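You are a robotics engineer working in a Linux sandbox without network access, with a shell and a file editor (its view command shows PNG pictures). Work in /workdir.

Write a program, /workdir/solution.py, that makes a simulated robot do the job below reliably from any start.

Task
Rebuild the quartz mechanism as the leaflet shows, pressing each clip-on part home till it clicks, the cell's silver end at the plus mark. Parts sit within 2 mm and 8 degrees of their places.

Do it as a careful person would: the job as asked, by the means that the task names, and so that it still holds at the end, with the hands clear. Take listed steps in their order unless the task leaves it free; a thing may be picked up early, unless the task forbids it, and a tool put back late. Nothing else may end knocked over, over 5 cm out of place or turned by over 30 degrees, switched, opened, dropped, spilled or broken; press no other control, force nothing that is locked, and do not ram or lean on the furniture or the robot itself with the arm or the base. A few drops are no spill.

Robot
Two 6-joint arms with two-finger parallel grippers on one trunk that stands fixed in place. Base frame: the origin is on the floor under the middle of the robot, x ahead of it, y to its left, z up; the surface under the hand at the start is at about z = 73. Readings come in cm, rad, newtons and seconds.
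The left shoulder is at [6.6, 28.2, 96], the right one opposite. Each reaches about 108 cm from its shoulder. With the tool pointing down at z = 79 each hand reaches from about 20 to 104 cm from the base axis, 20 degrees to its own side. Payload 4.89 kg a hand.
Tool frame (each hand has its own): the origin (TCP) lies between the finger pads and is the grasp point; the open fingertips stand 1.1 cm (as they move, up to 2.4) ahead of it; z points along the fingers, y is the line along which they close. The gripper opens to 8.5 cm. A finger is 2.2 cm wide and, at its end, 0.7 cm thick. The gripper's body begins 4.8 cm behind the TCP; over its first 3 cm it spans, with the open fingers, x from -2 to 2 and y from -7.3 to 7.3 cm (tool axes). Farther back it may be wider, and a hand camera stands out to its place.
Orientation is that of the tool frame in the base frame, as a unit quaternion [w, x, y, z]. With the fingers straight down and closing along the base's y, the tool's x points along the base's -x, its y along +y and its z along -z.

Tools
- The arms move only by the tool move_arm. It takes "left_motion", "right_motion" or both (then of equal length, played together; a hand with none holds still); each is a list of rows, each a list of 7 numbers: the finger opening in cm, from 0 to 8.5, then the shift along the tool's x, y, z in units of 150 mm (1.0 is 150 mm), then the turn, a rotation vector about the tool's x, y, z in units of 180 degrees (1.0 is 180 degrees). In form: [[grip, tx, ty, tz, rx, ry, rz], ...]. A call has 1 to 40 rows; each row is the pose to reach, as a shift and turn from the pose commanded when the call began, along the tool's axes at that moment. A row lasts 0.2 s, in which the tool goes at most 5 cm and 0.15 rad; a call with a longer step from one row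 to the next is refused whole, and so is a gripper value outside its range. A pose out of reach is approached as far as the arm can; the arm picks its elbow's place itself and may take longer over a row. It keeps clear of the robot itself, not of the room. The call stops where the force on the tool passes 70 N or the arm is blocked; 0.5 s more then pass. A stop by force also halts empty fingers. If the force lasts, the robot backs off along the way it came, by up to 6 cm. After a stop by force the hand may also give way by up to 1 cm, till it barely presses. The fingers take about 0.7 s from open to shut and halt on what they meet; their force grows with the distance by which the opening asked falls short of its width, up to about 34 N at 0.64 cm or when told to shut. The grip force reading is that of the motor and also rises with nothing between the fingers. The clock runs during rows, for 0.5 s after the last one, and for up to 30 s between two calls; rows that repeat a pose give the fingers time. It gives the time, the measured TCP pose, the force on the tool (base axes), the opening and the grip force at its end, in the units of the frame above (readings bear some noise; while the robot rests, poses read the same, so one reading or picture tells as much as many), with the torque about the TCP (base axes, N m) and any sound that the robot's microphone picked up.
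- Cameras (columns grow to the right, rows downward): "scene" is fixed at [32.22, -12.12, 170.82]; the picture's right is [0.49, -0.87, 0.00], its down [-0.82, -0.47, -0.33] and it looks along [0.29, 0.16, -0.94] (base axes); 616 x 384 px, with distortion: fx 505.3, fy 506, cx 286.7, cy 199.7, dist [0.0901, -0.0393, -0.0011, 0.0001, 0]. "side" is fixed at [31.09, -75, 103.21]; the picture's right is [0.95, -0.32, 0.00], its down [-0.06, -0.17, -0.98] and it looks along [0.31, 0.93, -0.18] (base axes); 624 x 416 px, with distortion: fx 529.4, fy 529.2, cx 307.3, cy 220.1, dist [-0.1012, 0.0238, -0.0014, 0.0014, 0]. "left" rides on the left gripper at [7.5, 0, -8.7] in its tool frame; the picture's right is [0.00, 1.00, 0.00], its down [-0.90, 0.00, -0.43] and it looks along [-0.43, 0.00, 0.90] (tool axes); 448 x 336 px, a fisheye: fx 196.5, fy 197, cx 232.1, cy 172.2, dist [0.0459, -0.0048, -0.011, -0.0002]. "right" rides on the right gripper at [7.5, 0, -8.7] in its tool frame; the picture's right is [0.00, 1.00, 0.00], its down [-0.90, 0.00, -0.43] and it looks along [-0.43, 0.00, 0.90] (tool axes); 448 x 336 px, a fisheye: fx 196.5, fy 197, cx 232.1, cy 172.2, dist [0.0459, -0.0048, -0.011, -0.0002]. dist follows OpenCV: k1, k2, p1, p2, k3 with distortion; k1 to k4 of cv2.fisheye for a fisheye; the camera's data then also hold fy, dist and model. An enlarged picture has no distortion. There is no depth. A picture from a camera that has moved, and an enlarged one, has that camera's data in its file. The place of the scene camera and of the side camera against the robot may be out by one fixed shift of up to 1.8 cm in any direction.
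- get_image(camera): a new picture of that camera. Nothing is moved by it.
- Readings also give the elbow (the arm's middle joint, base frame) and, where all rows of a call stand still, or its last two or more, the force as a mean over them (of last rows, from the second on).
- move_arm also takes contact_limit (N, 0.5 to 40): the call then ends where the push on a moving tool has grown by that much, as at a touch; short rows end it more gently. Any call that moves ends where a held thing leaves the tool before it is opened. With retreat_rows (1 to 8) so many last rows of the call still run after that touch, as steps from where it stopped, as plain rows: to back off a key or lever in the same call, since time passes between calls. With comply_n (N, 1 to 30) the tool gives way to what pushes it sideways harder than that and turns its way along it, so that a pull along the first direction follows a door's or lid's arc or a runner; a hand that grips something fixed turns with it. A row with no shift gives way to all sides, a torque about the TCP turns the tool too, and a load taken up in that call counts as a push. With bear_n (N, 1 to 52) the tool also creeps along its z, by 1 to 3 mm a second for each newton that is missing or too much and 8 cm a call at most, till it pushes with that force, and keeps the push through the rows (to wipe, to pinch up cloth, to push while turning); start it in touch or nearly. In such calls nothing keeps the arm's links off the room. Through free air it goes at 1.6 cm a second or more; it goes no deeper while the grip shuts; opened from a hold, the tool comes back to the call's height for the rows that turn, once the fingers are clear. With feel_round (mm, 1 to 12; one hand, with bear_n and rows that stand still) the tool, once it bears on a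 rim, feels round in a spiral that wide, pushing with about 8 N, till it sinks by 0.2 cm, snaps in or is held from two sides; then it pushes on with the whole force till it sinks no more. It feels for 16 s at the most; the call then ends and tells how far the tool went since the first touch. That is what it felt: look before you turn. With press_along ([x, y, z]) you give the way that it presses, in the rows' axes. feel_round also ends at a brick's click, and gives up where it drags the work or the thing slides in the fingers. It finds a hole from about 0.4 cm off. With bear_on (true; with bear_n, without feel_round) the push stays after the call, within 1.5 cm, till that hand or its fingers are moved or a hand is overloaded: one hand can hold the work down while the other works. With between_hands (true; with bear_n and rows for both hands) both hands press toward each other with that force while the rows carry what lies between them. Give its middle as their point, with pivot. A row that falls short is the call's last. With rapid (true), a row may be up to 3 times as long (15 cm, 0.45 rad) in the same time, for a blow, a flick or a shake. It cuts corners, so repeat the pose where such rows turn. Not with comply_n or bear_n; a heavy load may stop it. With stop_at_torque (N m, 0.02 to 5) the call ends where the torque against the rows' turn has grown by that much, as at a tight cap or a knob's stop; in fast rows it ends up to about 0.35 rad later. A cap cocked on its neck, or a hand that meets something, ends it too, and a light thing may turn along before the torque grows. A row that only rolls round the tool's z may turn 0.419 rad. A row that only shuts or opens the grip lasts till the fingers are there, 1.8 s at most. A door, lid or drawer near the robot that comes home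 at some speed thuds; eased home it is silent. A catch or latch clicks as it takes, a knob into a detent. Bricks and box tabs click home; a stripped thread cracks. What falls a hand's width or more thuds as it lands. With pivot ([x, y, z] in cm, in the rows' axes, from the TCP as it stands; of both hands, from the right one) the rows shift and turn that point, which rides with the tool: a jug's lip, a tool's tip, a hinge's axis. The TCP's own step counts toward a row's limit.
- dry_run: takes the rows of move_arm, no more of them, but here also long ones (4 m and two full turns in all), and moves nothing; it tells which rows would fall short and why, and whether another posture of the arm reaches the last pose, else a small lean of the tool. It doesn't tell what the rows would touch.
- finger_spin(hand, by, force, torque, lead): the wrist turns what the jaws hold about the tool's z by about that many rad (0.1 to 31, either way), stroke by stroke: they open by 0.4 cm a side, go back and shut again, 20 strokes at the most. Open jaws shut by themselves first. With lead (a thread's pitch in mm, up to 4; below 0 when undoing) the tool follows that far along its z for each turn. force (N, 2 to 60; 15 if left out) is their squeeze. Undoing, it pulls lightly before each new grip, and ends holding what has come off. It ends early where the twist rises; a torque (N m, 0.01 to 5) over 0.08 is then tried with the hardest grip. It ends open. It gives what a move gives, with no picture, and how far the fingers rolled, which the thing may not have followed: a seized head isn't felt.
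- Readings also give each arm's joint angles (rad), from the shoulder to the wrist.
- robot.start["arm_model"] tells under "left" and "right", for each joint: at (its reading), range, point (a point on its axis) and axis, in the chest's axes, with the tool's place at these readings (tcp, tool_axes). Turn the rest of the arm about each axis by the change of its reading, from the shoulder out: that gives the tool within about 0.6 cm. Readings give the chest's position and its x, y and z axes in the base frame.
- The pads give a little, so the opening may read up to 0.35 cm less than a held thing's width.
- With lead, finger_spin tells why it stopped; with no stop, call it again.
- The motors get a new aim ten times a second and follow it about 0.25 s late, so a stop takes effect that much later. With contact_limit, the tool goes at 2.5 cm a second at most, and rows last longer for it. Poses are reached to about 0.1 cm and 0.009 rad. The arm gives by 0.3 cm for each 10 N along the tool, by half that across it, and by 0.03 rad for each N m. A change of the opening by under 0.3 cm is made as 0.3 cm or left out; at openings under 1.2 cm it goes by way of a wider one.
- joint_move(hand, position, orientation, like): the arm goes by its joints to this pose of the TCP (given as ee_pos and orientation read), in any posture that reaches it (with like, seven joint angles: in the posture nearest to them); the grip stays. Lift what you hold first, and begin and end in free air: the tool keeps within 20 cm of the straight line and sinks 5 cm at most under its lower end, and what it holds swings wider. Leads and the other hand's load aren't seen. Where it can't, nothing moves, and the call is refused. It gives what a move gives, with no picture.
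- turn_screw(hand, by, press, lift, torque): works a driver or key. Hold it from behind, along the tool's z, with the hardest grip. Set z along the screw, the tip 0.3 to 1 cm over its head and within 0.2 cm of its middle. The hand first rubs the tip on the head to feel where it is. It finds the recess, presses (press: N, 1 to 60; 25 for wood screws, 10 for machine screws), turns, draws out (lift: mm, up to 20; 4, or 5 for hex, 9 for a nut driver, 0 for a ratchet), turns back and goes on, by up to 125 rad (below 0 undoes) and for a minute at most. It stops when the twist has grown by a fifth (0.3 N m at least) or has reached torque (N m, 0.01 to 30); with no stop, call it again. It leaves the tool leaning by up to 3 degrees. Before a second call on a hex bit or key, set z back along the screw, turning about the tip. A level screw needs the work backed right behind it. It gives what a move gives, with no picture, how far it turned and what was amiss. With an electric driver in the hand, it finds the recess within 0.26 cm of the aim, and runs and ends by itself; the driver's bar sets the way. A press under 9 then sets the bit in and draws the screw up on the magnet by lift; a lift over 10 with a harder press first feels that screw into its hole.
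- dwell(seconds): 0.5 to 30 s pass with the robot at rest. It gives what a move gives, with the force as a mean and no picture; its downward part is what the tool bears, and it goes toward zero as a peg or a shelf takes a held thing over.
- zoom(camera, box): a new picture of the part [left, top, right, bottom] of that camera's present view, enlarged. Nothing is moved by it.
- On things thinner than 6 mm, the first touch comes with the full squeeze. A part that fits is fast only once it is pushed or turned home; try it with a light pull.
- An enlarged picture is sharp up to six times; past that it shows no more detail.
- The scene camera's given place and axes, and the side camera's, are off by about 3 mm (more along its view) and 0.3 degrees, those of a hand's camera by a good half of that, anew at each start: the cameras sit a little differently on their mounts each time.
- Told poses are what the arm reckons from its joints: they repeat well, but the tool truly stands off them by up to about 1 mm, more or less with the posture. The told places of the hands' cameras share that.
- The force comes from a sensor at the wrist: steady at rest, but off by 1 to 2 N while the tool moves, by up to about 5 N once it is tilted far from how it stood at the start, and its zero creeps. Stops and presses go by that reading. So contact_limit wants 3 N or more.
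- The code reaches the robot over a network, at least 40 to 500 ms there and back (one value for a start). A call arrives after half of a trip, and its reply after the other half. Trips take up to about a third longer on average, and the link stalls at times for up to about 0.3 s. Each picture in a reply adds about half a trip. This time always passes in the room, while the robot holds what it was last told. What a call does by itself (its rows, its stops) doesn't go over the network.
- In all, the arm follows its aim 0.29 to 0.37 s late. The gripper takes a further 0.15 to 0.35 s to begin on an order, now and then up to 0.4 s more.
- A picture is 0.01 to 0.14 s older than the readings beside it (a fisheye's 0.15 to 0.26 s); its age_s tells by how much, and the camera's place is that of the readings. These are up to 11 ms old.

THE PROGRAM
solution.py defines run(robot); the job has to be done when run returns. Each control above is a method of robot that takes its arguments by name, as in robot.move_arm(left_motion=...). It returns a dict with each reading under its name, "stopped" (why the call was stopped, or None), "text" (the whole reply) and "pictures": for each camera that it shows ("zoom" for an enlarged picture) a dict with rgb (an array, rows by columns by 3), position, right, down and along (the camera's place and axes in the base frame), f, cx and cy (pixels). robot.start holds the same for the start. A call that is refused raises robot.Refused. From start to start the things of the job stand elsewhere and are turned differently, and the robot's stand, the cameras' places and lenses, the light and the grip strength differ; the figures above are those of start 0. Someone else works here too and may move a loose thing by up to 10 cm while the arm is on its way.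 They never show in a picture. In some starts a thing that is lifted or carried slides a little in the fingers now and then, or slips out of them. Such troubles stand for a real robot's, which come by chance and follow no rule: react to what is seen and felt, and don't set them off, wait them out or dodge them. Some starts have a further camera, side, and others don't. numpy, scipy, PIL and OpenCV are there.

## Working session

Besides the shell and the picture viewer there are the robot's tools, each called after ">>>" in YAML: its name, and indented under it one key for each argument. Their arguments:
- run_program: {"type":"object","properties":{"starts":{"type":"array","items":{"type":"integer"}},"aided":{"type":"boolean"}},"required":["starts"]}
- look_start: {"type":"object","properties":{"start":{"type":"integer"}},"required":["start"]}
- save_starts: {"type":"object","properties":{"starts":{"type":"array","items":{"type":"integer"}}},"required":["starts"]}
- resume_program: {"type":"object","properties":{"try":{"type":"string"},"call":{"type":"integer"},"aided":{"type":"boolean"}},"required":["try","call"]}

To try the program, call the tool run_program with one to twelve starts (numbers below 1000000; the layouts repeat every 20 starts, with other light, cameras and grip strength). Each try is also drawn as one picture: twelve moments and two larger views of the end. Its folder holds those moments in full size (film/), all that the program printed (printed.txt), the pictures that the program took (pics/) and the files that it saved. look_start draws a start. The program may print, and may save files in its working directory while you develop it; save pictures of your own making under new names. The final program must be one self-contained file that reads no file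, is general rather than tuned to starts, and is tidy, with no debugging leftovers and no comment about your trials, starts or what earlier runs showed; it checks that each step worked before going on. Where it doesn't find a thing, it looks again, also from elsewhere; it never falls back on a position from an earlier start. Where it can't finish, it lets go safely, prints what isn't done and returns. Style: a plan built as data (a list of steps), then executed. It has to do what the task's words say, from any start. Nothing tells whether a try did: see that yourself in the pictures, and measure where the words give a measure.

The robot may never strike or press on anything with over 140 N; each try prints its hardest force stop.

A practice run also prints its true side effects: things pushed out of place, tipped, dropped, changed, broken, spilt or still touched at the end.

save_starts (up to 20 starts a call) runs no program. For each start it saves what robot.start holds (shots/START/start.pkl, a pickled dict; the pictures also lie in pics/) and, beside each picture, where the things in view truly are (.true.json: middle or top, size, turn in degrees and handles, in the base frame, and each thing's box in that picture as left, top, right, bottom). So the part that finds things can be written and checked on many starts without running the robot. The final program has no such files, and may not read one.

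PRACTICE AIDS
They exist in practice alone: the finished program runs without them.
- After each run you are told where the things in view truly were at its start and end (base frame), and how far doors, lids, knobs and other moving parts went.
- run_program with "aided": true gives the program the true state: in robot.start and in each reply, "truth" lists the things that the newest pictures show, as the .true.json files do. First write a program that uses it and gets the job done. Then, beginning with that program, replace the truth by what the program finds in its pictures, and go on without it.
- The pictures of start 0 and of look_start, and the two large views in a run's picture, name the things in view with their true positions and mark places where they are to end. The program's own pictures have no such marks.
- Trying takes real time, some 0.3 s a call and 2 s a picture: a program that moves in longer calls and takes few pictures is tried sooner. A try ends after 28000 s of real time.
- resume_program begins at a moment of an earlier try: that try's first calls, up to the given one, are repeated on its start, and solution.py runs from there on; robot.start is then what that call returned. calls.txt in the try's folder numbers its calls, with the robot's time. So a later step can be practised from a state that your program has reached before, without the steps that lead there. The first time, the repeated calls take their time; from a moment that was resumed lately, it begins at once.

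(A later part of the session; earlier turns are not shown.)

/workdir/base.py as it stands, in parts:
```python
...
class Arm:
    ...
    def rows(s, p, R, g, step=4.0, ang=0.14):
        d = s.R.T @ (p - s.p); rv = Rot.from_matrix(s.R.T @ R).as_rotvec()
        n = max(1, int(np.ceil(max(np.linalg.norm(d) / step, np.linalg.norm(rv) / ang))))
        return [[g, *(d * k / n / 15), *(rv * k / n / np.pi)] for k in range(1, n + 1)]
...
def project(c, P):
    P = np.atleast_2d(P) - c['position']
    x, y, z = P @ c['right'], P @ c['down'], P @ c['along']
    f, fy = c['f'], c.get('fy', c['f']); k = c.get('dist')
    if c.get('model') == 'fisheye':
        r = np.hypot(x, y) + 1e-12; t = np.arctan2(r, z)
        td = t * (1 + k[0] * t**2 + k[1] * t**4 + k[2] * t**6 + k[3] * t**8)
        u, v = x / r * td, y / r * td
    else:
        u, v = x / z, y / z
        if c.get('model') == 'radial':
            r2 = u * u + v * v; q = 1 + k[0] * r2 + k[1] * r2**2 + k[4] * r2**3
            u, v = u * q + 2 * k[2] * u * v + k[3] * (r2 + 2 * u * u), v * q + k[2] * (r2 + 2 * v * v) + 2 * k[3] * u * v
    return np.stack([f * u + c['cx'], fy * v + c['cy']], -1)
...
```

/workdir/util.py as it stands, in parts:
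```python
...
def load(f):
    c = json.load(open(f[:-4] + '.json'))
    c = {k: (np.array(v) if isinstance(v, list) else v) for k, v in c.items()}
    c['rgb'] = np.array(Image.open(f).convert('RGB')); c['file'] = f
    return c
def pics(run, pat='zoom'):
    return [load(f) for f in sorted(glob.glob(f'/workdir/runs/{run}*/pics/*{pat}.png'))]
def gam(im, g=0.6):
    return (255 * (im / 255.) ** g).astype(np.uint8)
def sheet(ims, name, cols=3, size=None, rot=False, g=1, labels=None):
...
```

```bash
cd /workdir; mkdir -p src; cat > src/a_geometry.py <<'EOF'
# ---------------------------------------------------------------- geometry

def pose(x=0.0, y=0.0, z=0.0, yaw=0.0):
    """A 4 x 4 pose: a turn about z, then a shift."""
    c, s = np.cos(yaw), np.sin(yaw)
    return np.array([[c, -s, 0, x], [s, c, 0, y], [0, 0, 1, z], [0, 0, 0, 1.0]])


def twist(shift=(0, 0, 0), turn=(0, 0, 0)):
    """A pose from a shift and a rotation vector."""
    T = np.eye(4)
    T[:3, :3] = Rotation.from_rotvec(turn).as_matrix()
    T[:3, 3] = shift
    return T


def untwist(T):
    """The shift and the rotation vector of a pose, as six numbers."""
    return np.concatenate([T[:3, 3], Rotation.from_matrix(T[:3, :3]).as_rotvec()])


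def carry(T, points):
    return np.asarray(points, float) @ T[:3, :3].T + T[:3, 3]


def yaw_of(T):
    return np.arctan2(T[1, 0], T[0, 0])


def tilt_of(T):
    return np.arccos(np.clip(T[2, 2], -1, 1))


def wrap(angle, period=2 * np.pi):
    return (angle + period / 2) % period - period / 2


def unit(v):
    return v / (np.linalg.norm(v, axis=-1, keepdims=True) + 1e-12)


def cross2(a, b):
    return a[..., 0] * b[..., 1] - a[..., 1] * b[..., 0]


def line_edge(a, b, step):
    """Points and tangents along a straight edge, its ends left out."""
    a, b = np.asarray(a, float), np.asarray(b, float)
    n = max(1, int(np.linalg.norm(b - a) / step + 0.3))
    along = (np.arange(n)[:, None] + 0.7) / (n + 0.4)
    return np.hstack([a + along * (b - a), np.tile(unit(b - a), (n, 1))])


def ring_edge(x, y, r, z, step):
    """Points and tangents round a level circle."""
    a = np.linspace(0, 2 * np.pi, max(8, int(2 * np.pi * r / step + 0.3)), endpoint=False)
    c, s = np.cos(a), np.sin(a)
    return np.column_stack([x + r * c, y + r * s, z + 0 * a, -s, c, 0 * a])


def within_layer(points, eye, z0, z1):
    """The ends, in plan, of each line of sight's stretch between two heights."""
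    way = eye - points
    rise = np.where(np.abs(way[:, 2]) < 1e-9, 1e-9, way[:, 2])
    t = np.sort([(z0 - points[:, 2]) / rise, (z1 - points[:, 2]) / rise], axis=0).clip(0, 1)
    a, b = (points[:, :2] + k[:, None] * way[:, :2] for k in t)
    return a, b, t[1] > t[0]


SKIN = 0.012


class Prism:
    """An upright prism. Its outline runs anticlockwise; holes are (x, y, r)."""

    def __init__(self, outline, z0, z1, holes=(), foot=True):
        self.outline, self.z0, self.z1 = np.array(outline, float), z0, z1
        self.holes, self.foot = holes, foot
        self.sides = np.roll(self.outline, -1, axis=0) - self.outline
        inward = unit(self.sides)[:, ::-1] * [-1, 1]
        self.core = self.outline + SKIN * (inward + np.roll(inward, 1, axis=0))

    def edges(self, eye, step):
        found = [ring_edge(x, y, r, self.z1, step) for x, y, r in self.holes]
        for a, side in zip(self.outline, self.sides):
            for z in (self.z0, self.z1) if self.foot and self.z1 > self.z0 else (self.z1,):
                found.append(line_edge([*a, z], [*(a + side), z], step))
            if self.z1 - self.z0 > 0.35:
                found.append(line_edge([*a, self.z0], [*a, self.z1], step))
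        return np.vstack(found)

    def covers(self, plan):
        """Which of these points in plan lie inside the outline."""
        p, q = self.core, np.roll(self.core, -1, axis=0)
        x, y = plan[:, :1], plan[:, 1:2]
        at = p[:, 0] + (y - p[:, 1]) * (q[:, 0] - p[:, 0]) / (q[:, 1] - p[:, 1] + 1e-12)
        return (((p[:, 1] > y) != (q[:, 1] > y)) & (x < at)).sum(axis=1) % 2 == 1

    def hides(self, points, eye):
        if self.z1 <= self.z0:
            return np.zeros(len(points), bool)
        a, b, met = within_layer(points, eye, self.z0 + SKIN, self.z1 - SKIN)
        met &= (np.maximum(a, b) > self.core.min(axis=0)).all(axis=1)
        met &= (np.minimum(a, b) < self.core.max(axis=0)).all(axis=1)
        a, b = a[met, None], b[met, None]
        p, q = self.core, np.roll(self.core, -1, axis=0)
        crossed = ((cross2(b - a, p - a) * cross2(b - a, q - a) < 0)
                   & (cross2(q - p, a - p) * cross2(q - p, b - p) < 0))
        met[met] = crossed.any(axis=1) | self.covers(a[:, 0])
        return met


def box(x0, x1, y0, y1, z0, z1, **more):
    return Prism([(x0, y0), (x1, y0), (x1, y1), (x0, y1)], z0, z1, **more)


class Post:
    """An upright cylinder, or a cone if its top has another radius; rims: which are seen."""

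    def __init__(self, x, y, r, z0, z1, top=None, bore=None, rims=(0, 1)):
        self.at, self.r, self.z0, self.z1 = np.array([x, y], float), r, z0, z1
        self.top, self.bore, self.rims = top or r, bore, rims

    def edges(self, eye, step):
        ends = [(self.r, self.z0), (self.top, self.z1)]
        found = [ring_edge(*self.at, *ends[k], step) for k in self.rims]
        if self.bore:
            found.append(ring_edge(*self.at, self.bore, self.z1, step))
        way = eye[:2] - self.at
        r_at_eye = self.r + (self.top - self.r) * (eye[2] - self.z0) / (self.z1 - self.z0)
        if np.hypot(*way) > 1.2 * abs(r_at_eye):
            for sign in (-1, 1):
                a = np.arctan2(way[1], way[0]) + sign * np.arccos(r_at_eye / np.hypot(*way))
                out = np.array([np.cos(a), np.sin(a)])
                found.append(line_edge(*([*(self.at + r * out), z] for r, z in ends), step))
        return np.vstack(found or [np.zeros((0, 6))])

    def covers(self, plan):
        return np.linalg.norm(plan - self.at, axis=1) < self.r

    def hides(self, points, eye):
        a, b, met = within_layer(points, eye, self.z0 + SKIN, self.z1 - SKIN)
        t = (((self.at - a) * (b - a)).sum(axis=1) / (((b - a) ** 2).sum(axis=1) + 1e-12)).clip(0, 1)
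        gap = np.linalg.norm(a + t[:, None] * (b - a) - self.at, axis=1)
        return met & (gap < min(self.r, self.top) - SKIN)


def hidden(points, eye, things):
    """Which points the things, given as (solids, pose), hide from the eye."""
    out = np.zeros(len(points), bool)
    for solids, T in things:
        back = inv(T)
        local, local_eye = carry(back, points), carry(back, eye)
        for solid in solids:
            out |= solid.hides(local, local_eye)
    return out
EOF
cat > src/head.py <<'EOF'
import cv2
import numpy as np
from numpy.linalg import inv, norm
from scipy.spatial.transform import Rotation
EOF
cat > meas.py <<'EOF'
"""offline metrology: fit model parameters and camera poses to edges"""
exec(open('/workdir/src/head.py').read()); exec(open('/workdir/src/a_geometry.py').read())
from util import *
class V:
    def __init__(s, c):
        s.T = np.eye(4); s.T[:3, :3] = Rotation.from_matrix(np.column_stack([c['right'], c['down'], c['along']])).as_matrix(); s.T[:3, 3] = c['position']
        s.T0 = s.T.copy(); s.f, s.c = c['f'], np.array([c['cx'], c['cy']]); s.rgb = c['rgb']
        s.im = cv2.GaussianBlur(c['rgb'].astype(np.float32), (0, 0), 0.7)
    def proj(s, P, T=None):
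        Q = carry(inv(s.T if T is None else T), P); return s.f * Q[..., :2] / Q[..., 2:] + s.c
def measure(v, uv, n, k):
    off = np.arange(-k - 1, k + 1.01, 0.5); t = n[:, ::-1] * [-1, 1]
    prof = 0
    for a in (-1.5, 0, 1.5):
        g = (uv + a * t)[:, None] + off[None, :, None] * n[:, None]
        prof = prof + cv2.remap(v.im, g.astype(np.float32), None, cv2.INTER_CUBIC, borderMode=cv2.BORDER_REPLICATE) / 3
    g = np.linalg.norm(prof[:, 2:] - prof[:, :-2], axis=2); off = off[1:-1]
    pk = (g[:, 1:-1] >= g[:, :-2]) & (g[:, 1:-1] > g[:, 2:])
    sc = g[:, 1:-1] * pk * np.exp(-0.5 * (off[1:-1] / (0.7 * k)) ** 2)
    j = sc.argmax(1) + 1; i = np.arange(len(j))
    a, b, c = g[i, j - 1], g[i, j], g[i, j + 1]
    d = off[j] + 0.25 * (a - c) / (a - 2 * b + c - 1e-6)
    m = b / (prof.mean((1, 2)) + 20)
    w = np.clip((m - 0.03) / 0.12, 0, 1) * (sc.max(1) > 0)
    return np.where(w > 0, d, 0), w
import builtins
def all_edges(solids, eye, step):
    return np.vstack([s.edges(eye, step) for s in solids])
def draw(v, solids, T, scale=2, others=(), g=0.6, step=0.04, through=False):
    eye = carry(inv(T), v.T[:3, 3]); E = all_edges(solids, eye, step)
    P = carry(T, E[:, :3]); P = P[~hidden(P, v.T[:3, 3], ([] if through else [(solids, T)]) + list(others))]
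    im = cv2.resize(gam(v.rgb, g), None, fx=scale, fy=scale, interpolation=cv2.INTER_CUBIC)
    uv = np.round((v.proj(P) + .5) * scale - .5).astype(int); ok = ((uv >= 0) & (uv < im.shape[1::-1])).all(1)
    im[uv[ok, 1], uv[ok, 0]] = (0, 255, 0); return im
def fit(build, par, free, views, T, ks=(8, 6, 4, 3, 2.5, 2, 2), step=0.08, csig=(0.03, 0.001), psig=(1, 1, 1, 1e-5, 1e-5, 1), common=True, others=(), through=False, parsig=0.1):
    """par: dict; views sharing a camera pose are grouped"""
    groups = {}
    for v in views: v.g = groups.setdefault(tuple(v.T0[:3, 3].round(1)), len(groups))
    G = len(groups); cam = np.zeros((G, 6)); com = np.zeros(6); dT = np.zeros(6); par = dict(par); p0 = dict(par); T0 = T
    nf = len(free)
    for k in ks:
        T = T0 @ twist(dT[:3], dT[3:]); rows, res, W = [], [], []
        solids = build(par); pert = []
        for f in free:
            q = dict(par); q[f] += 1e-5; pert.append(build(q))
        cache = {}
        for v in views:
            v.T = v.T0 @ twist(com[:3] + cam[v.g, :3], com[3:] + cam[v.g, 3:])
            if v.g not in cache:
                eye = carry(inv(T), v.T[:3, 3]); E = all_edges(solids, eye, step)
                vis = ~hidden(carry(T, E[:, :3]), v.T[:3, 3], ([] if through else [(solids, T)]) + list(others))
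                D = []
                for s2 in pert:
                    E2 = all_edges(s2, eye, step); D.append((E2[vis, :3] - E[vis, :3]) / 1e-5 if E2.shape == E.shape else 0 * E[vis, :3])
                cache[v.g] = E[vis], np.array(D).reshape(nf, vis.sum(), 3)
            E, D = cache[v.g]
            P = carry(T, E[:, :3]); uv = v.proj(P); t = v.proj(P + 1e-3 * E[:, 3:] @ T[:3, :3].T) - uv
            ok = ((uv > 6) & (uv < np.array(v.rgb.shape[1::-1]) - 6)).all(1) & (norm(t, axis=1) > 0.3e-3 * v.f / norm(P - v.T[:3, 3], axis=1))
            if ok.sum() < 5: continue
            E, D, P, uv, t = E[ok], D[:, ok], P[ok], uv[ok], unit(t[ok]); n = t[:, ::-1] * [1, -1]
            d, w = measure(v, uv, n, k)
            Q = carry(inv(v.T), P); gq = v.f / Q[:, 2:] * np.column_stack([n, -(n * Q[:, :2]).sum(1) / Q[:, 2]])
            gb = gq @ v.T[:3, :3].T @ T[:3, :3]
            J = np.zeros((len(d), nf + 12 + 6 * G))
            J[:, :nf] = (D * gb).sum(2).T
            J[:, nf:nf + 3] = gb; J[:, nf + 3:nf + 6] = np.cross(E[:, :3], gb)
            jc = -np.hstack([gq, np.cross(Q, gq)])
            J[:, nf + 6:nf + 12] = jc; J[:, nf + 12 + 6 * v.g:nf + 18 + 6 * v.g] = jc
            rows.append(J); res.append(d); W.append(w)
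        J, r, w0 = np.vstack(rows), np.concatenate(res), np.concatenate(W)
        x0 = np.concatenate([[par[f] - p0[f] for f in free], dT, com, cam.ravel()])
        sig = np.concatenate([[parsig] * nf, psig, [0.2] * 3 + [0.004] * 3 if common else [1e-6] * 6, ([csig[0]] * 3 + [csig[1]] * 3) * G])
        x = np.zeros(len(x0))
        for it in range(4):
            w = w0 / (1 + ((r - J @ x) / (0.3 * k)) ** 2) ** 2 / 4
            x = np.linalg.solve(J.T @ (J * w[:, None]) + np.diag(sig ** -2.), J.T @ (w * r) - x0 / sig ** 2)
        for i, f in enumerate(free): par[f] += x[i]
        dT += x[nf:nf + 6]; com += x[nf + 6:nf + 12]; cam += x[nf + 12:].reshape(G, 6)
    T = T0 @ twist(dT[:3], dT[3:])
    for v in views: v.T = v.T0 @ twist(com[:3] + cam[v.g, :3], com[3:] + cam[v.g, 3:])
    print('rms', np.sqrt((w * (r - J @ x) ** 2).sum() / w.sum()).round(2), 'n', len(r), 'inl', ((w0 > 0.2) & (np.abs(r) < 1)).mean().round(2))
    return par, T, com, cam
EOF
cat > m2.py <<'EOF'
from meas import *
views=[V(c) for c in pics('004')[:29]]
par=dict(W=5.05,H=4.8,rim=0.3,wall=0.2,div0=0.85,div1=1.05,divz=0.3,pinr=0.11,pinz=1.75,tip=0.16,tipr=0.04,bossr=0.26,gz=3.35,
 rotorx=-2.7,rotory=-2.55,whitex=-1.7,whitey=-1.35,yellowx=-0.28,yellowy=-2.35,bluex=0.98,bluey=-1.29,redx=2.29,redy=-2.59,greenx=2.89,greeny=-0.38,
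 whiteb=0.25,yellowb=0.48,blueb=0.7,redb=0.93,greenb=0.93,p1x=-2.0,p1y=-4.0,p2x=4.0,p2y=-4.0,p3x=-0.3,p3y=-0.15,pr=0.28,pz=1.88,ppr=0.145,ppz=2.23,
 pgx=-3.9,pg1=-3.0,pg2=0,pgr=0.145,pgz=0.72,cx=4.62,cy1=-4.35,cy2=0.68,cr=0.19,cz=1.03,hx=0.8,hy=5.3,hr=0.16,hz=0.58,tabx=1.38,taby=5.8,tabz=0.1,
 sx0=-2.83,sx1=1.43,sy0=0.33,sy1=0.88,sz=0.45,six0=-2.65,six1=1.25,siy0=0.48,siy1=0.72,kx0=2.38,kx1=2.98,ky0=2.44,ky1=4.14,kz=0.42,kix0=2.57,kix1=2.79,kiy0=2.63,kiy1=3.95,
 clx0=1.52,clx1=1.88,cly0=2.3,cly1=2.55,cly2=4.1,cly3=4.35,clz=1.15,sadz=0.35,plx=3.89,ply=3.37,pll=0.36,plw=0.05,mx=-3.9,my=3.57,ml=0.34,mw=0.17)
def build(p):
    globals().update(p)
    def pin(x,y,r,z0,z1,tip=tip,tr=tipr): return [Post(x,y,r,z0,z1-tip,rims=(0,)),Post(x,y,r,z1-tip,z1,top=tr,rims=(1,))]
    S=[box(-W,W,-H,H,rim,rim),box(-W+wall,W-wall,-H+wall,H-wall,rim,rim),box(-W+wall,W-wall,div0,div1,0,divz)]
    S+=pin(rotorx,rotory,pinr,0,pinz)
    for n in ('white','yellow','blue','red','green'):
        x,y,b=p[n+'x'],p[n+'y'],p[n+'b']; S+=[Post(x,y,bossr,0,b)]+pin(x,y,pinr,b,gz if n=='green' else pinz)
    for x,y in ((p1x,p1y),(p2x,p2y),(p3x,p3y)): S+=[Post(x,y,pr,0,pz)]+pin(x,y,ppr,pz,ppz,tr=0.06)
    for y in (pg1,pg2): S+=pin(pgx,y,pgr,0,pgz,tr=0.06)
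    for s in (-1,1):
        for y in (cy1,cy2): S+=pin(s*cx,y,cr,0,cz,tr=0.08)
        S+=pin(s*hx,hy,hr,tabz,hz,tr=0.06)
        S+=[box(*sorted((s*kx0,s*kx1)),ky0,ky1,0,kz),box(*sorted((s*kix0,s*kix1)),kiy0,kiy1,kz,kz)]
        a=sorted((s*clx0,s*clx1)); S+=[box(*a,cly0,cly1,0,clz),box(*a,cly2,cly3,0,clz),box(*a,cly1,cly2,0,sadz)]
    S+=[box(-tabx,tabx,H,taby,tabz,tabz),box(sx0,sx1,sy0,sy1,0,sz),box(six0,six1,siy0,siy1,sz,sz)]
    a,b=pll,plw
    S+=[Prism(np.array([(a,-b),(a,b),(b,b),(b,a),(-b,a),(-b,b),(-a,b),(-a,-b),(-b,-b),(-b,-a),(b,-a),(b,-b)])+(plx,ply),0,0),box(mx-ml,mx+ml,my-mw,my+mw,0,0)]
    return S
if __name__=='__main__':
    T=pose(64.048,7.867,74.52,-np.pi/2)
    par,T,com,cam=fit(build,par,[],views,T,ks=(12,10,8,6,4))
    print(T[:3,3],np.degrees(yaw_of(T)),com.round(4)); print(cam.round(4))
    par,T,com,cam=fit(build,par,list(par),views,T,ks=(12,10,8,6,4,4,3,3,2.5,2.5,2))
    print(T[:3,3],np.degrees(yaw_of(T)),com.round(4)); print(cam.round(4))
    print({k:round(float(v),3) for k,v in par.items()})
    import pickle; pickle.dump((par,T,com),open('housing.pkl','wb'))
    sheet([draw(views[i],build(par),T) for i in (12,9,15,18)],'a',2,rot=True)
EOF
time python3 m2.py
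```

```text
rms 0.69 n 43287 inl 0.51
[64.00390404  7.78680108 74.48768632] -90.02933176964117 [-0.0977 -0.0051  0.0027  0.0022  0.0009  0.0023]
[[-0.0027 -0.0058  0.0292  0.0001 -0.0001  0.0002]
 [-0.0007 -0.0059  0.0286  0.0003 -0.     -0.0005]
 [ 0.0193  0.0029  0.0175 -0.0005  0.0001 -0.    ]
 [-0.0146  0.0115  0.0279  0.0007  0.0001 -0.    ]
 [ 0.0039 -0.005  -0.0226  0.0004  0.0011  0.0002]
 [-0.0081 -0.0015 -0.0275  0.0004 -0.0005 -0.0001]
 [-0.0035 -0.0008 -0.0231 -0.001   0.0006 -0.0002]
 [ 0.0043  0.0046 -0.0299 -0.0004 -0.0013  0.0007]]
rms 0.25 n 44696 inl 0.82
[64.03130633  7.78387574 74.46007473] -90.02423515771247 [-0.1244 -0.023   0.0596 -0.0002  0.002   0.0021]
[[-0.0028 -0.0123  0.0329  0.0001 -0.0001 -0.0001]
 [-0.0022 -0.0052  0.0184  0.0001 -0.0002 -0.0006]
 [ 0.0171  0.02   -0.0019  0.0001  0.0002  0.0002]
 [-0.0082 -0.0146 -0.0154 -0.0006 -0.0002  0.0003]
 [-0.0171 -0.0176 -0.0075  0.0002  0.001  -0.0001]
 [ 0.0071 -0.0123 -0.0041 -0.0001  0.0002  0.0001]
 [-0.0012  0.0226 -0.009  -0.     -0.0008 -0.0002]
 [ 0.0045  0.0189 -0.0121  0.0001  0.      0.0005]]
{'W': 5.032, 'H': 4.785, 'rim': 0.388, 'wall': 0.227, 'div0': 0.924, 'div1': 0.924, 'divz': 0.362, 'pinr': 0.122, 'pinz': 1.849, 'tip': 0.2, 'tipr': 0.016, 'bossr': 0.279, 'gz': 3.442, 'rotorx': -2.696, 'rotory': -2.535, 'whitex': -1.696, 'whitey': -1.347, 'yellowx': -0.269, 'yellowy': -2.345, 'bluex': 0.99, 'bluey': -1.286, 'redx': 2.297, 'redy': -2.594, 'greenx': 2.896, 'greeny': -0.377, 'whiteb': 0.294, 'yellowb': 0.513, 'blueb': 0.734, 'redb': 0.954, 'greenb': 0.956, 'p1x': -1.995, 'p1y': -4.034, 'p2x': 4.0, 'p2y': -4.032, 'p3x': -0.299, 'p3y': -0.137, 'pr': 0.299, 'pz': 1.931, 'ppr': 0.146, 'ppz': 2.359, 'pgx': -3.893, 'pg1': -3.037, 'pg2': 0.01, 'pgr': 0.148, 'pgz': 0.812, 'cx': 4.621, 'cy1':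 -4.363, 'cy2': 0.69, 'cr': 0.196, 'cz': 1.101, 'hx': 0.797, 'hy': 5.346, 'hr': 0.175, 'hz': 0.604, 'tabx': 1.387, 'taby': 5.815, 'tabz': 0.006, 'sx0': -2.837, 'sx1': 1.444, 'sy0': 0.331, 'sy1': 0.748, 'sz': 0.473, 'six0': -2.652, 'six1': 1.255, 'siy0': 0.333, 'siy1': 0.748, 'kx0': 2.394, 'kx1': 2.979, 'ky0': 2.462, 'ky1': 4.147, 'kz': 0.489, 'kix0': 2.578, 'kix1': 2.796, 'kiy0': 2.461, 'kiy1': 3.945, 'clx0': 1.512, 'clx1': 1.885, 'cly0': 2.269, 'cly1': 2.529, 'cly2': 4.084, 'cly3': 4.341, 'clz': 1.243, 'sadz': 0.35, 'plx': 3.97, 'ply': 3.301, 'pll': 0.43, 'plw': 0.0, 'mx': -3.905, 'my': 3.581, 'ml': 0.331, 'mw': 0.159}
real	1m1.436s
user	1m3.264s
sys	0m1.539s
```

View /workdir/v/a.png

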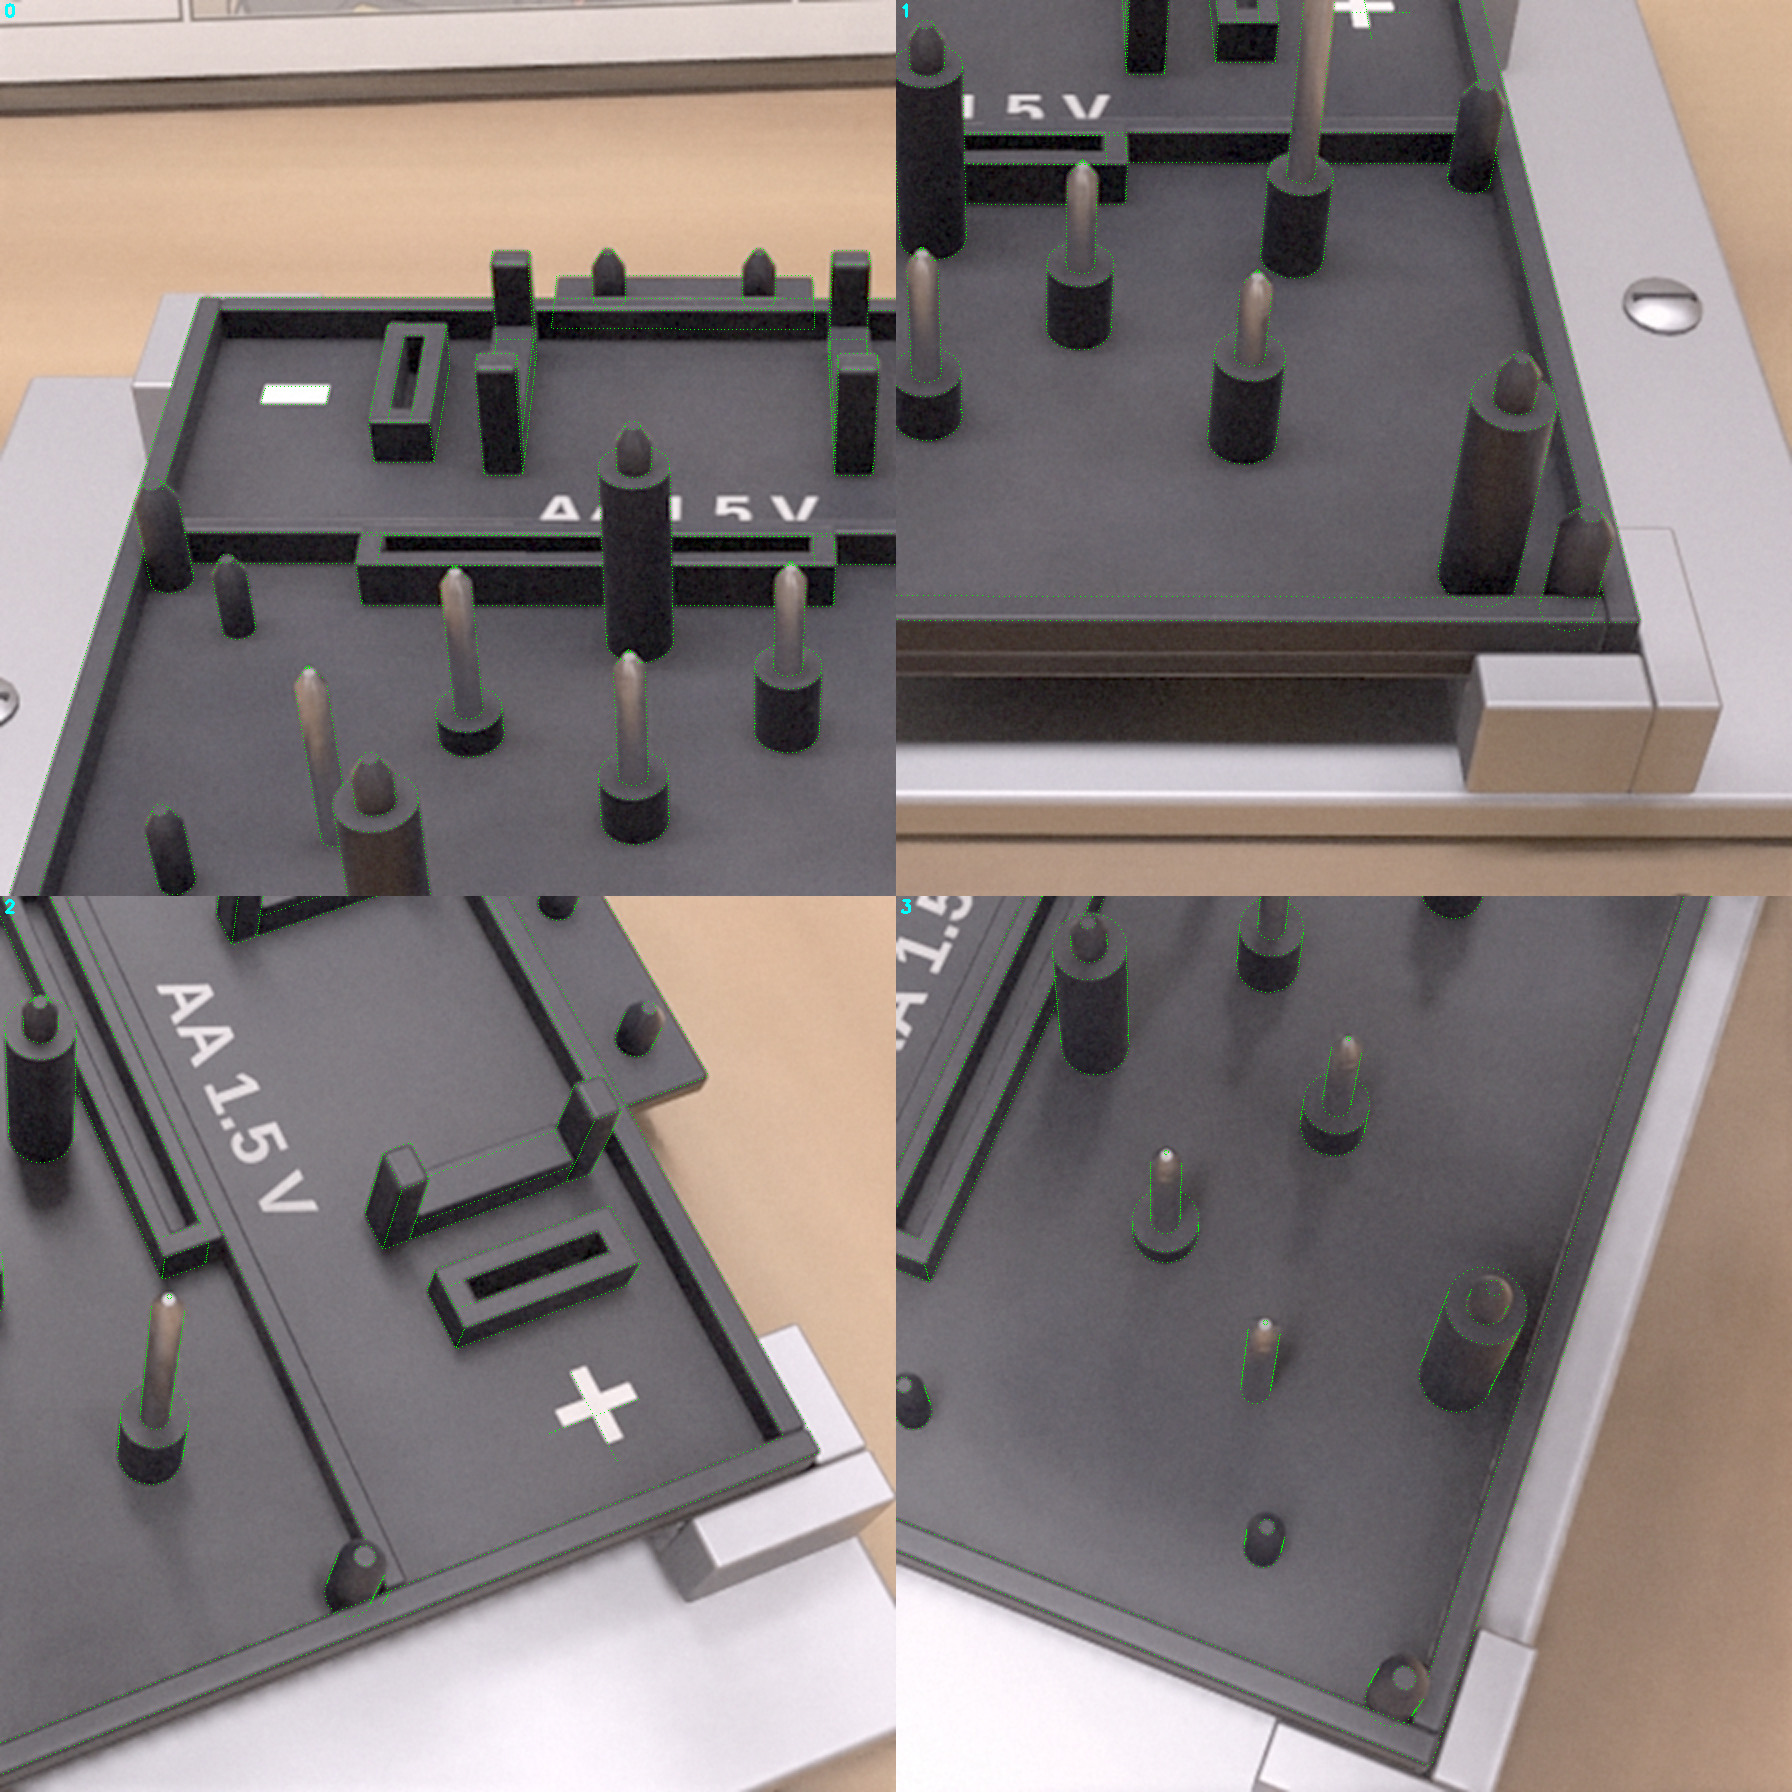

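```bash
cd /workdir; cat > m3.py <<'EOF'
from m2 import *
import pickle
par,T,com=pickle.load(open('housing.pkl','rb'))
par.update(plx=3.9,ply=3.37,pll=0.355,plw=0.062,div0=0.92,div1=1.08,sy1=0.92,siy0=0.5,siy1=0.75,kiy0=2.65,sadz=0.3,tipr=0.04,pinz=1.83)
_b=build
def build2(p):
    S=_b(p); W,H,rim,wall=p['W'],p['H'],p['rim'],p['wall']
    return S+[box(-W+wall,W-wall,-H+0.02,-H+wall,0,rim,foot=False),box(-W+wall,W-wall,H-wall,H-0.02,0,rim,foot=False)][:0]
for v in views: v.T0=v.T0@twist(com[:3],com[3:])
par,T,c2,cam=fit(build2,par,[],views,T,ks=(5,4,3))
par,T,c2,cam=fit(build2,par,[k for k in par if k not in('tipr',)],views,T,ks=(4,3,3,2.5,2,2,2),csig=(0.02,0.0005))
print(T[:3,3],np.degrees(yaw_of(T)),(com+c2).round(4)); print(cam.round(4))
print({k:round(float(v),3) for k,v in par.items()})
pickle.dump((par,T,com+c2),open('housing2.pkl','wb'))
EOF
time python3 m3.py
cat > m4.py <<'EOF'
from meas import *
import pickle
_,_,com=pickle.load(open('housing2.pkl','rb'))
A=pics('004')[29:41]; B=pics('005')
def mk(cs,right=True):
    vs=[V(c) for c in cs]
    if right:
        for v in vs: v.T0=v.T0@twist(com[:3],com[3:]); v.T=v.T0.copy()
    return vs
def ortho(v,T,z,half,res=100):
    g=np.arange(-half,half,1/res); X,Y=np.meshgrid(g,-g); uv=v.proj(carry(T,np.dstack([X,Y,0*X+z])))
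    im=cv2.remap(gam(v.rgb,0.8),uv.astype(np.float32),None,cv2.INTER_CUBIC)
    for k in range(-int(half),int(half)+1):
        i=int((k+half)*res)
        if i<len(g): im[i,::4]=(0,0,255); im[::4,i]=(0,0,255)
    return im
if __name__=='__main__':
    y=np.radians(-89)
    sheet([ortho(mk(A[0:1])[0],pose(68.3,-16.7,0,y),75.1,2.5),ortho(mk(A[3:4])[0],pose(61.8,-6.7,0,y),75.0,2.5),ortho(mk(B[33:34])[0],pose(68.1,-21.8,0,y),75.03,2.5)],'a',3,500)
    sheet([ortho(mk(B[18:19])[0],pose(67.7,-9,0,y),75.15,4)],'b',1,800)
EOF
python3 m4.py
```

```text
rms 0.34 n 44445 inl 0.8
rms 0.26 n 44750 inl 0.84
[64.02984524  7.7852602  74.45911881] -90.01065080173638 [-1.269e-01 -2.070e-02  1.760e-02 -1.000e-04  2.100e-03  1.900e-03]
[[-0.0049 -0.0068  0.0261  0.0002 -0.0001 -0.0003]
 [ 0.0179  0.0138  0.0027 -0.      0.0002  0.0001]
 [-0.0092 -0.0116 -0.012  -0.0002 -0.0001  0.0002]
 [-0.0045 -0.0174 -0.0026  0.0002  0.0004 -0.0001]
 [ 0.0044 -0.0106  0.0016  0.0001  0.0001 -0.    ]
 [-0.0055  0.0188 -0.0067 -0.0001 -0.0005 -0.0001]
 [ 0.0018  0.0138 -0.0095 -0.0001 -0.      0.0003]]
{'W': 5.041, 'H': 4.794, 'rim': 0.387, 'wall': 0.227, 'div0': 0.909, 'div1': 1.064, 'divz': 0.401, 'pinr': 0.122, 'pinz': 1.8, 'tip': 0.209, 'tipr': 0.04, 'bossr': 0.28, 'gz': 3.4, 'rotorx': -2.7, 'rotory': -2.541, 'whitex': -1.699, 'whitey': -1.35, 'yellowx': -0.269, 'yellowy': -2.351, 'bluex': 0.992, 'bluey': -1.29, 'redx': 2.302, 'redy': -2.6, 'greenx': 2.901, 'greeny': -0.379, 'whiteb': 0.294, 'yellowb': 0.514, 'blueb': 0.735, 'redb': 0.956, 'greenb': 0.957, 'p1x': -1.999, 'p1y': -4.042, 'p2x': 4.007, 'p2y': -4.04, 'p3x': -0.299, 'p3y': -0.138, 'pr': 0.3, 'pz': 1.935, 'ppr': 0.147, 'ppz': 2.365, 'pgx': -3.9, 'pg1': -3.043, 'pg2': 0.009, 'pgr': 0.149, 'pgz': 0.814, 'cx': 4.629, 'cy1': -4.373, 'cy2': 0.69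, 'cr': 0.197, 'cz': 1.104, 'hx': 0.799, 'hy': 5.355, 'hr': 0.175, 'hz': 0.604, 'tabx': 1.39, 'taby': 5.825, 'tabz': 0.004, 'sx0': -2.842, 'sx1': 1.445, 'sy0': 0.33, 'sy1': 0.917, 'sz': 0.476, 'six0': -2.653, 'six1': 1.253, 'siy0': 0.492, 'siy1': 0.747, 'kx0': 2.398, 'kx1': 2.985, 'ky0': 2.465, 'ky1': 4.154, 'kz': 0.489, 'kix0': 2.583, 'kix1': 2.801, 'kiy0': 2.667, 'kiy1': 3.951, 'clx0': 1.514, 'clx1': 1.888, 'cly0': 2.272, 'cly1': 2.534, 'cly2': 4.084, 'cly3': 4.347, 'clz': 1.245, 'sadz': 0.493, 'plx': 3.897, 'ply': 3.386, 'pll': 0.357, 'plw': 0.08, 'mx': -3.911, 'my': 3.586, 'ml': 0.331, 'mw': 0.159}
real	0m33.292s
user	0m34.665s
sys	0m0.815s
```

View /workdir/v/a.png

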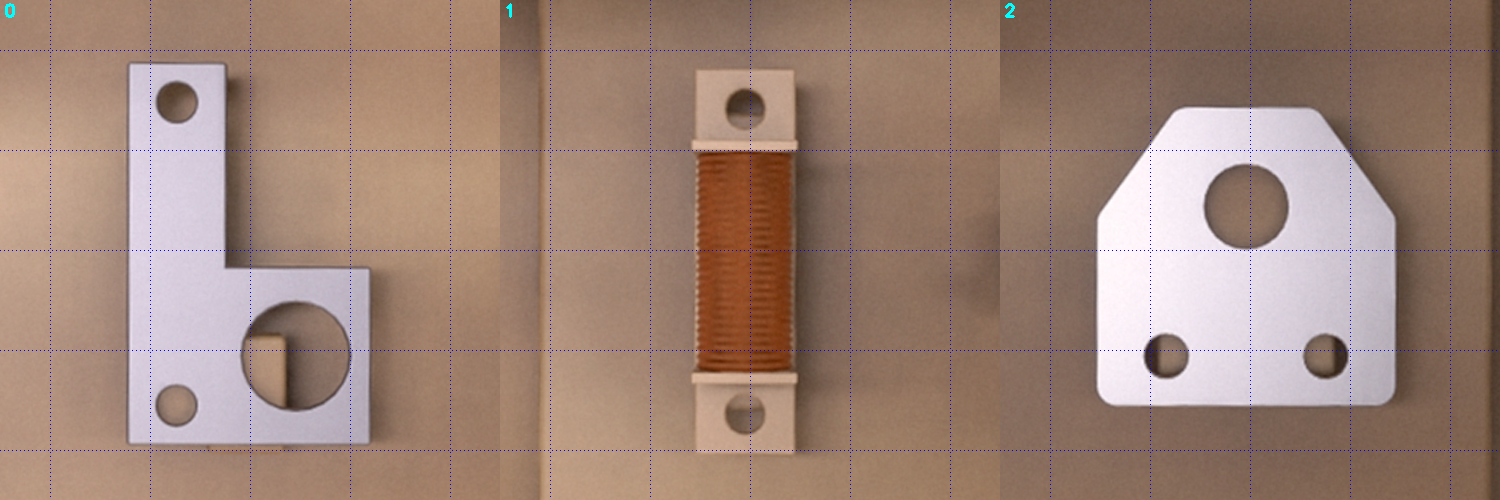

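View /workdir/v/b.png

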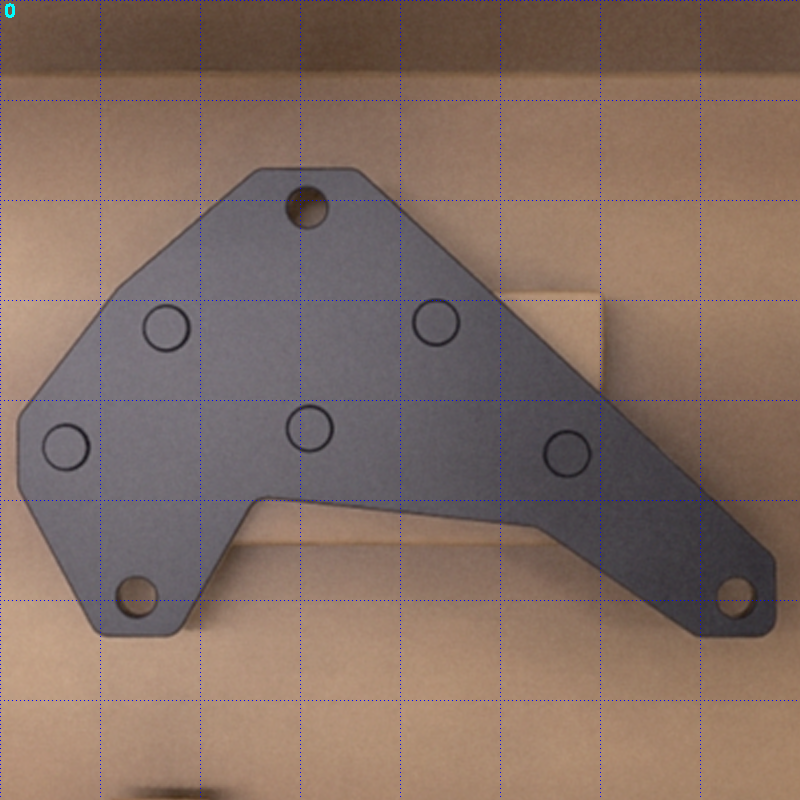

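```bash
cd /workdir; cat > m5.py <<'EOF'
from m4 import *
y=np.radians(-89); out=[]
def do(name,build,par,views,T,fixed=(),psig=(1,1,1,1e-5,1e-5,1),ks=(10,8,6,4),show=1,**kw):
    kw.setdefault('step',0.05)
    par,T,_,cam=fit(build,par,[],views,T,ks=ks,common=False,psig=psig,csig=(0.015,0.0003),**kw)
    par,T,_,cam=fit(build,par,[k for k in par if k not in fixed],views,T,ks=(4,3,3,2.5,2,2,2),common=False,psig=psig,csig=(0.015,0.0003),**kw)
    print(name,T[:3,3].round(3),np.degrees([yaw_of(T),tilt_of(T)]).round(1),{k:round(float(v),3) for k,v in par.items()})
    out.append(draw(views[show],build(par),T,through=kw.get('through',False))[148:748,148:748] if name not in('cover','bridge') else draw(views[show],build(par),T,through=kw.get('through',False))); return par,T
def st(p):
    globals().update(p); return [Prism([(x0,y0),(x2,y0),(x2,y1),(x1,y1),(x1,y2),(x0,y2)],0,t,[(0,h,r),(0,-h,r),(bx,by,br)])]
do('stator',st,dict(x0=-.48,x1=.49,x2=1.93,y0=-1.89,y1=-.14,y2=1.91,t=.14,h=1.525,r=.21,bx=1.2,by=-1.02,br=.55),mk(A[0:3]),pose(68.3,-16.7,74.9,y)@pose(-.733,-.04))
def co(p):
    globals().update(p); return [box(-w,w,-l,l,0,t,holes=[(0,h,r),(0,-h,r)]),box(-fw,fw,f0,f1,t,fz),box(-fw,fw,-f1,-f0,t,fz)]
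do('coil',co,dict(w=.49,l=1.91,t=.1,h=1.525,r=.2,fw=.5,f0=1.07,f1=1.15,fz=1.2),mk(A[3:6]),pose(61.8,-6.7,74.9,y)@pose(-.05,-.11),show=2)
def ha(p):
    globals().update(p); return [Prism([(-w,y0),(w,y0),(w,y1),(w2,y2),(-w2,y2),(-w,y1)],0,t,[(h,0,r),(-h,0,r),(0,by,br)])]
do('hanger',ha,dict(w=1.5,y0=-.5,y1=1.4,y2=2.5,w2=.7,t=.14,h=.8,r=.225,by=1.5,br=.425),mk(B[33:36]),pose(68.1,-21.8,74.9,y)@pose(-.04,-1.06))
O=np.array([(-2.4,-4.4),(-1.6,-4.4),(-0.8,-3.0),(2.0,-3.3),(3.6,-4.4),(4.4,-4.4),(4.4,-3.6),(0.2,0.3),(-0.8,0.3),(-2.2,-0.9),(-3.2,-2.2),(-3.2,-2.9)])
def br_(p):
    globals().update(p); return [Prism(O*sc+[0,2.05*sc],0,t,[(a*sc,(b+2.05)*sc,r) for a,b in((-2,-4),(4,-4),(-.3,-.1))])]+[Post(a*sc,(b+2.05)*sc,bp,t,t+bh,rims=(1,)) for a,b in ((-2.7,-2.5),(-1.7,-1.31),(-.27,-2.31),(.99,-1.25),(2.3,-2.56))]
do('bridge',br_,dict(sc=1,t=.24,r=.21,bp=.23,bh=.05),mk(B[18:21]),pose(67.7,-9,74.9,y)@pose(-.64,-.02))
def ro(p):
    globals().update(p); return [Post(0,0,r0,0,z0),Post(0,0,r1,z0,z1,rims=()),Post(0,0,r2,z1,z2,bore=b,rims=(1,))]
do('rotor',ro,dict(r0=.45,z0=.2,r1=.38,z1=.5,r2=.27,z2=1.87,b=.14),mk(A[6:9]),pose(56.8,2.9,73),psig=(1,1,1,1e-5,1e-5,1e-5),fixed=('r1','z1'))
def wh(p):
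    globals().update(p); return [Post(0,0,r0,0,z0),Post(0,0,r0,z0,z1,top=r1,rims=(1,))]
do('wheel',wh,dict(r0=.74,z0=1.0,r1=.62,z1=1.15),mk(B[30:33]),pose(81.7,-17.5,73),psig=(1,1,.02,1e-5,1e-5,1e-5),show=2)
def ce(p):
    globals().update(p); return [Post(0,0,r,-l,b),Post(0,0,r,b,l,rims=(1,)),Post(0,0,nr,l,l+nh)]
do('cell',ce,dict(r=.7,l=2.45,b=1.35,nr=.25,nh=.1),mk(B[36:39]),pose(42,6,73.7,np.radians(-36))@twist((-.05,0,0),(0,np.pi/2,0)),psig=(1,1,1,1,1,1e-5),ks=(14,10,8,6,4))
def cv(p):
    globals().update(p); return [box(-w,w,-l,l,0,h,holes=[(hx,hy,hr)])]
do('cover',cv,dict(w=5.05,l=2.95,h=2.2,hx=2.9,hy=1.5,hr=.3),mk(B[27:30]),pose(50.6,6.2,73,np.radians(-99)),through=True)
def ca(p):
    globals().update(p); return [box(-w,w,-t,t,.72,h,foot=False)]
do('card',ca,dict(w=1.9,t=.08,h=1.85),mk(B[15:18]),pose(61.63,-11.9,74.0,y)@twist((0,0,0),(0.087,0,0)),psig=(1,1,1e-5,.1,1e-5,1),show=2)
def ct(p):
    globals().update(p); return [box(-t,t,-w,w,.72,h,foot=False)]
do('gold',ct,dict(w=.6,t=.05,h=1.8),mk(B[21:24]),pose(61.9,-17.45,74.0,y)@twist((0,0,0),(0,0.087,0)),psig=(1,1,1e-5,1e-5,.1,1),show=2)
do('silver',ct,dict(w=.6,t=.05,h=1.8),mk(B[24:27]),pose(62,-21.75,74.0,y)@twist((0,0,0),(0,0.087,0)),psig=(1,1,1e-5,1e-5,.1,1),show=2)
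sheet(out,'a',4,480,rot=True)
EOF
time python3 m5.py
```

```text
rms 0.48 n 1502 inl 0.81
rms 0.22 n 1512 inl 0.9
stator [ 68.269 -15.958  74.847] [-89.1   0. ] {'x0': -0.476, 'x1': 0.482, 'x2': 1.939, 'y0': -1.906, 'y1': -0.148, 'y2': 1.94, 't': 0.145, 'h': 1.523, 'r': 0.211, 'bx': 1.199, 'by': -1.026, 'br': 0.554}
rms 0.61 n 1631 inl 0.66
rms 0.27 n 1599 inl 0.78
coil [61.691 -6.655 74.852] [-89.2   0. ] {'w': 0.486, 'l': 1.917, 't': 0.148, 'h': 1.525, 'r': 0.199, 'fw': 0.5, 'f0': 1.047, 'f1': 1.138, 'fz': 1.248}
rms 0.35 n 1434 inl 0.93
rms 0.26 n 1438 inl 0.93
hanger [ 67.039 -21.769  74.844] [-89.1   0. ] {'w': 1.502, 'y0': -0.498, 'y1': 1.399, 'y2': 2.5, 'w2': 0.697, 't': 0.135, 'h': 0.798, 'r': 0.224, 'by': 1.498, 'br': 0.425}
rms 0.49 n 2695 inl 0.8
rms 0.25 n 2697 inl 0.88
bridge [67.666 -8.362 74.871] [-89.1   0. ] {'sc': 1.001, 't': 0.266, 'r': 0.193, 'bp': 0.242, 'bh': 0.02}
rms 0.48 n 553 inl 0.84
rms 0.22 n 552 inl 0.87
rotor [56.716  2.915 72.982] [-0.  0.] {'r0': 0.453, 'z0': 0.184, 'r1': 0.38, 'z1': 0.5, 'r2': 0.28, 'z2': 1.821, 'b': 0.141}
rms 0.78 n 724 inl 0.48
rms 0.25 n 744 inl 0.82
wheel [ 81.649 -17.429  73.007] [0. 0.] {'r0': 0.751, 'z0': 1.007, 'r1': 0.648, 'z1': 1.11}
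rms 0.73 n 1013 inl 0.5
rms 0.23 n 1029 inl 0.93
cell [41.893  6.108 73.651] [144.7  90.2] {'r': 0.72, 'l': 2.422, 'b': 1.364, 'nr': 0.266, 'nh': 0.105}
rms 0.47 n 4476 inl 0.57
rms 0.25 n 4437 inl 0.7
cover [50.507  6.175 72.915] [-99.1   0. ] {'w': 5.008, 'l': 2.934, 'h': 2.194, 'hx': 2.898, 'hy': 1.423, 'hr': 0.3}
rms 0.37 n 588 inl 0.46
rms 0.16 n 576 inl 0.59
card [ 61.715 -11.848  74.009] [-89.1   7.5] {'w': 1.882, 't': 0.059, 'h': 1.853}
rms 0.57 n 284 inl 0.71
rms 0.14 n 278 inl 0.93
gold [ 61.87  -17.467  73.998] [-89.2   4.9] {'w': 0.601, 't': 0.064, 'h': 1.752}
rms 0.41 n 285 inl 0.53
rms 0.16 n 296 inl 0.65
silver [ 61.842 -21.777  73.998] [-89.2   4.9] {'w': 0.596, 't': 0.064, 'h': 1.858}
real	0m4.264s
user	0m5.699s
sys	0m0.156s
```

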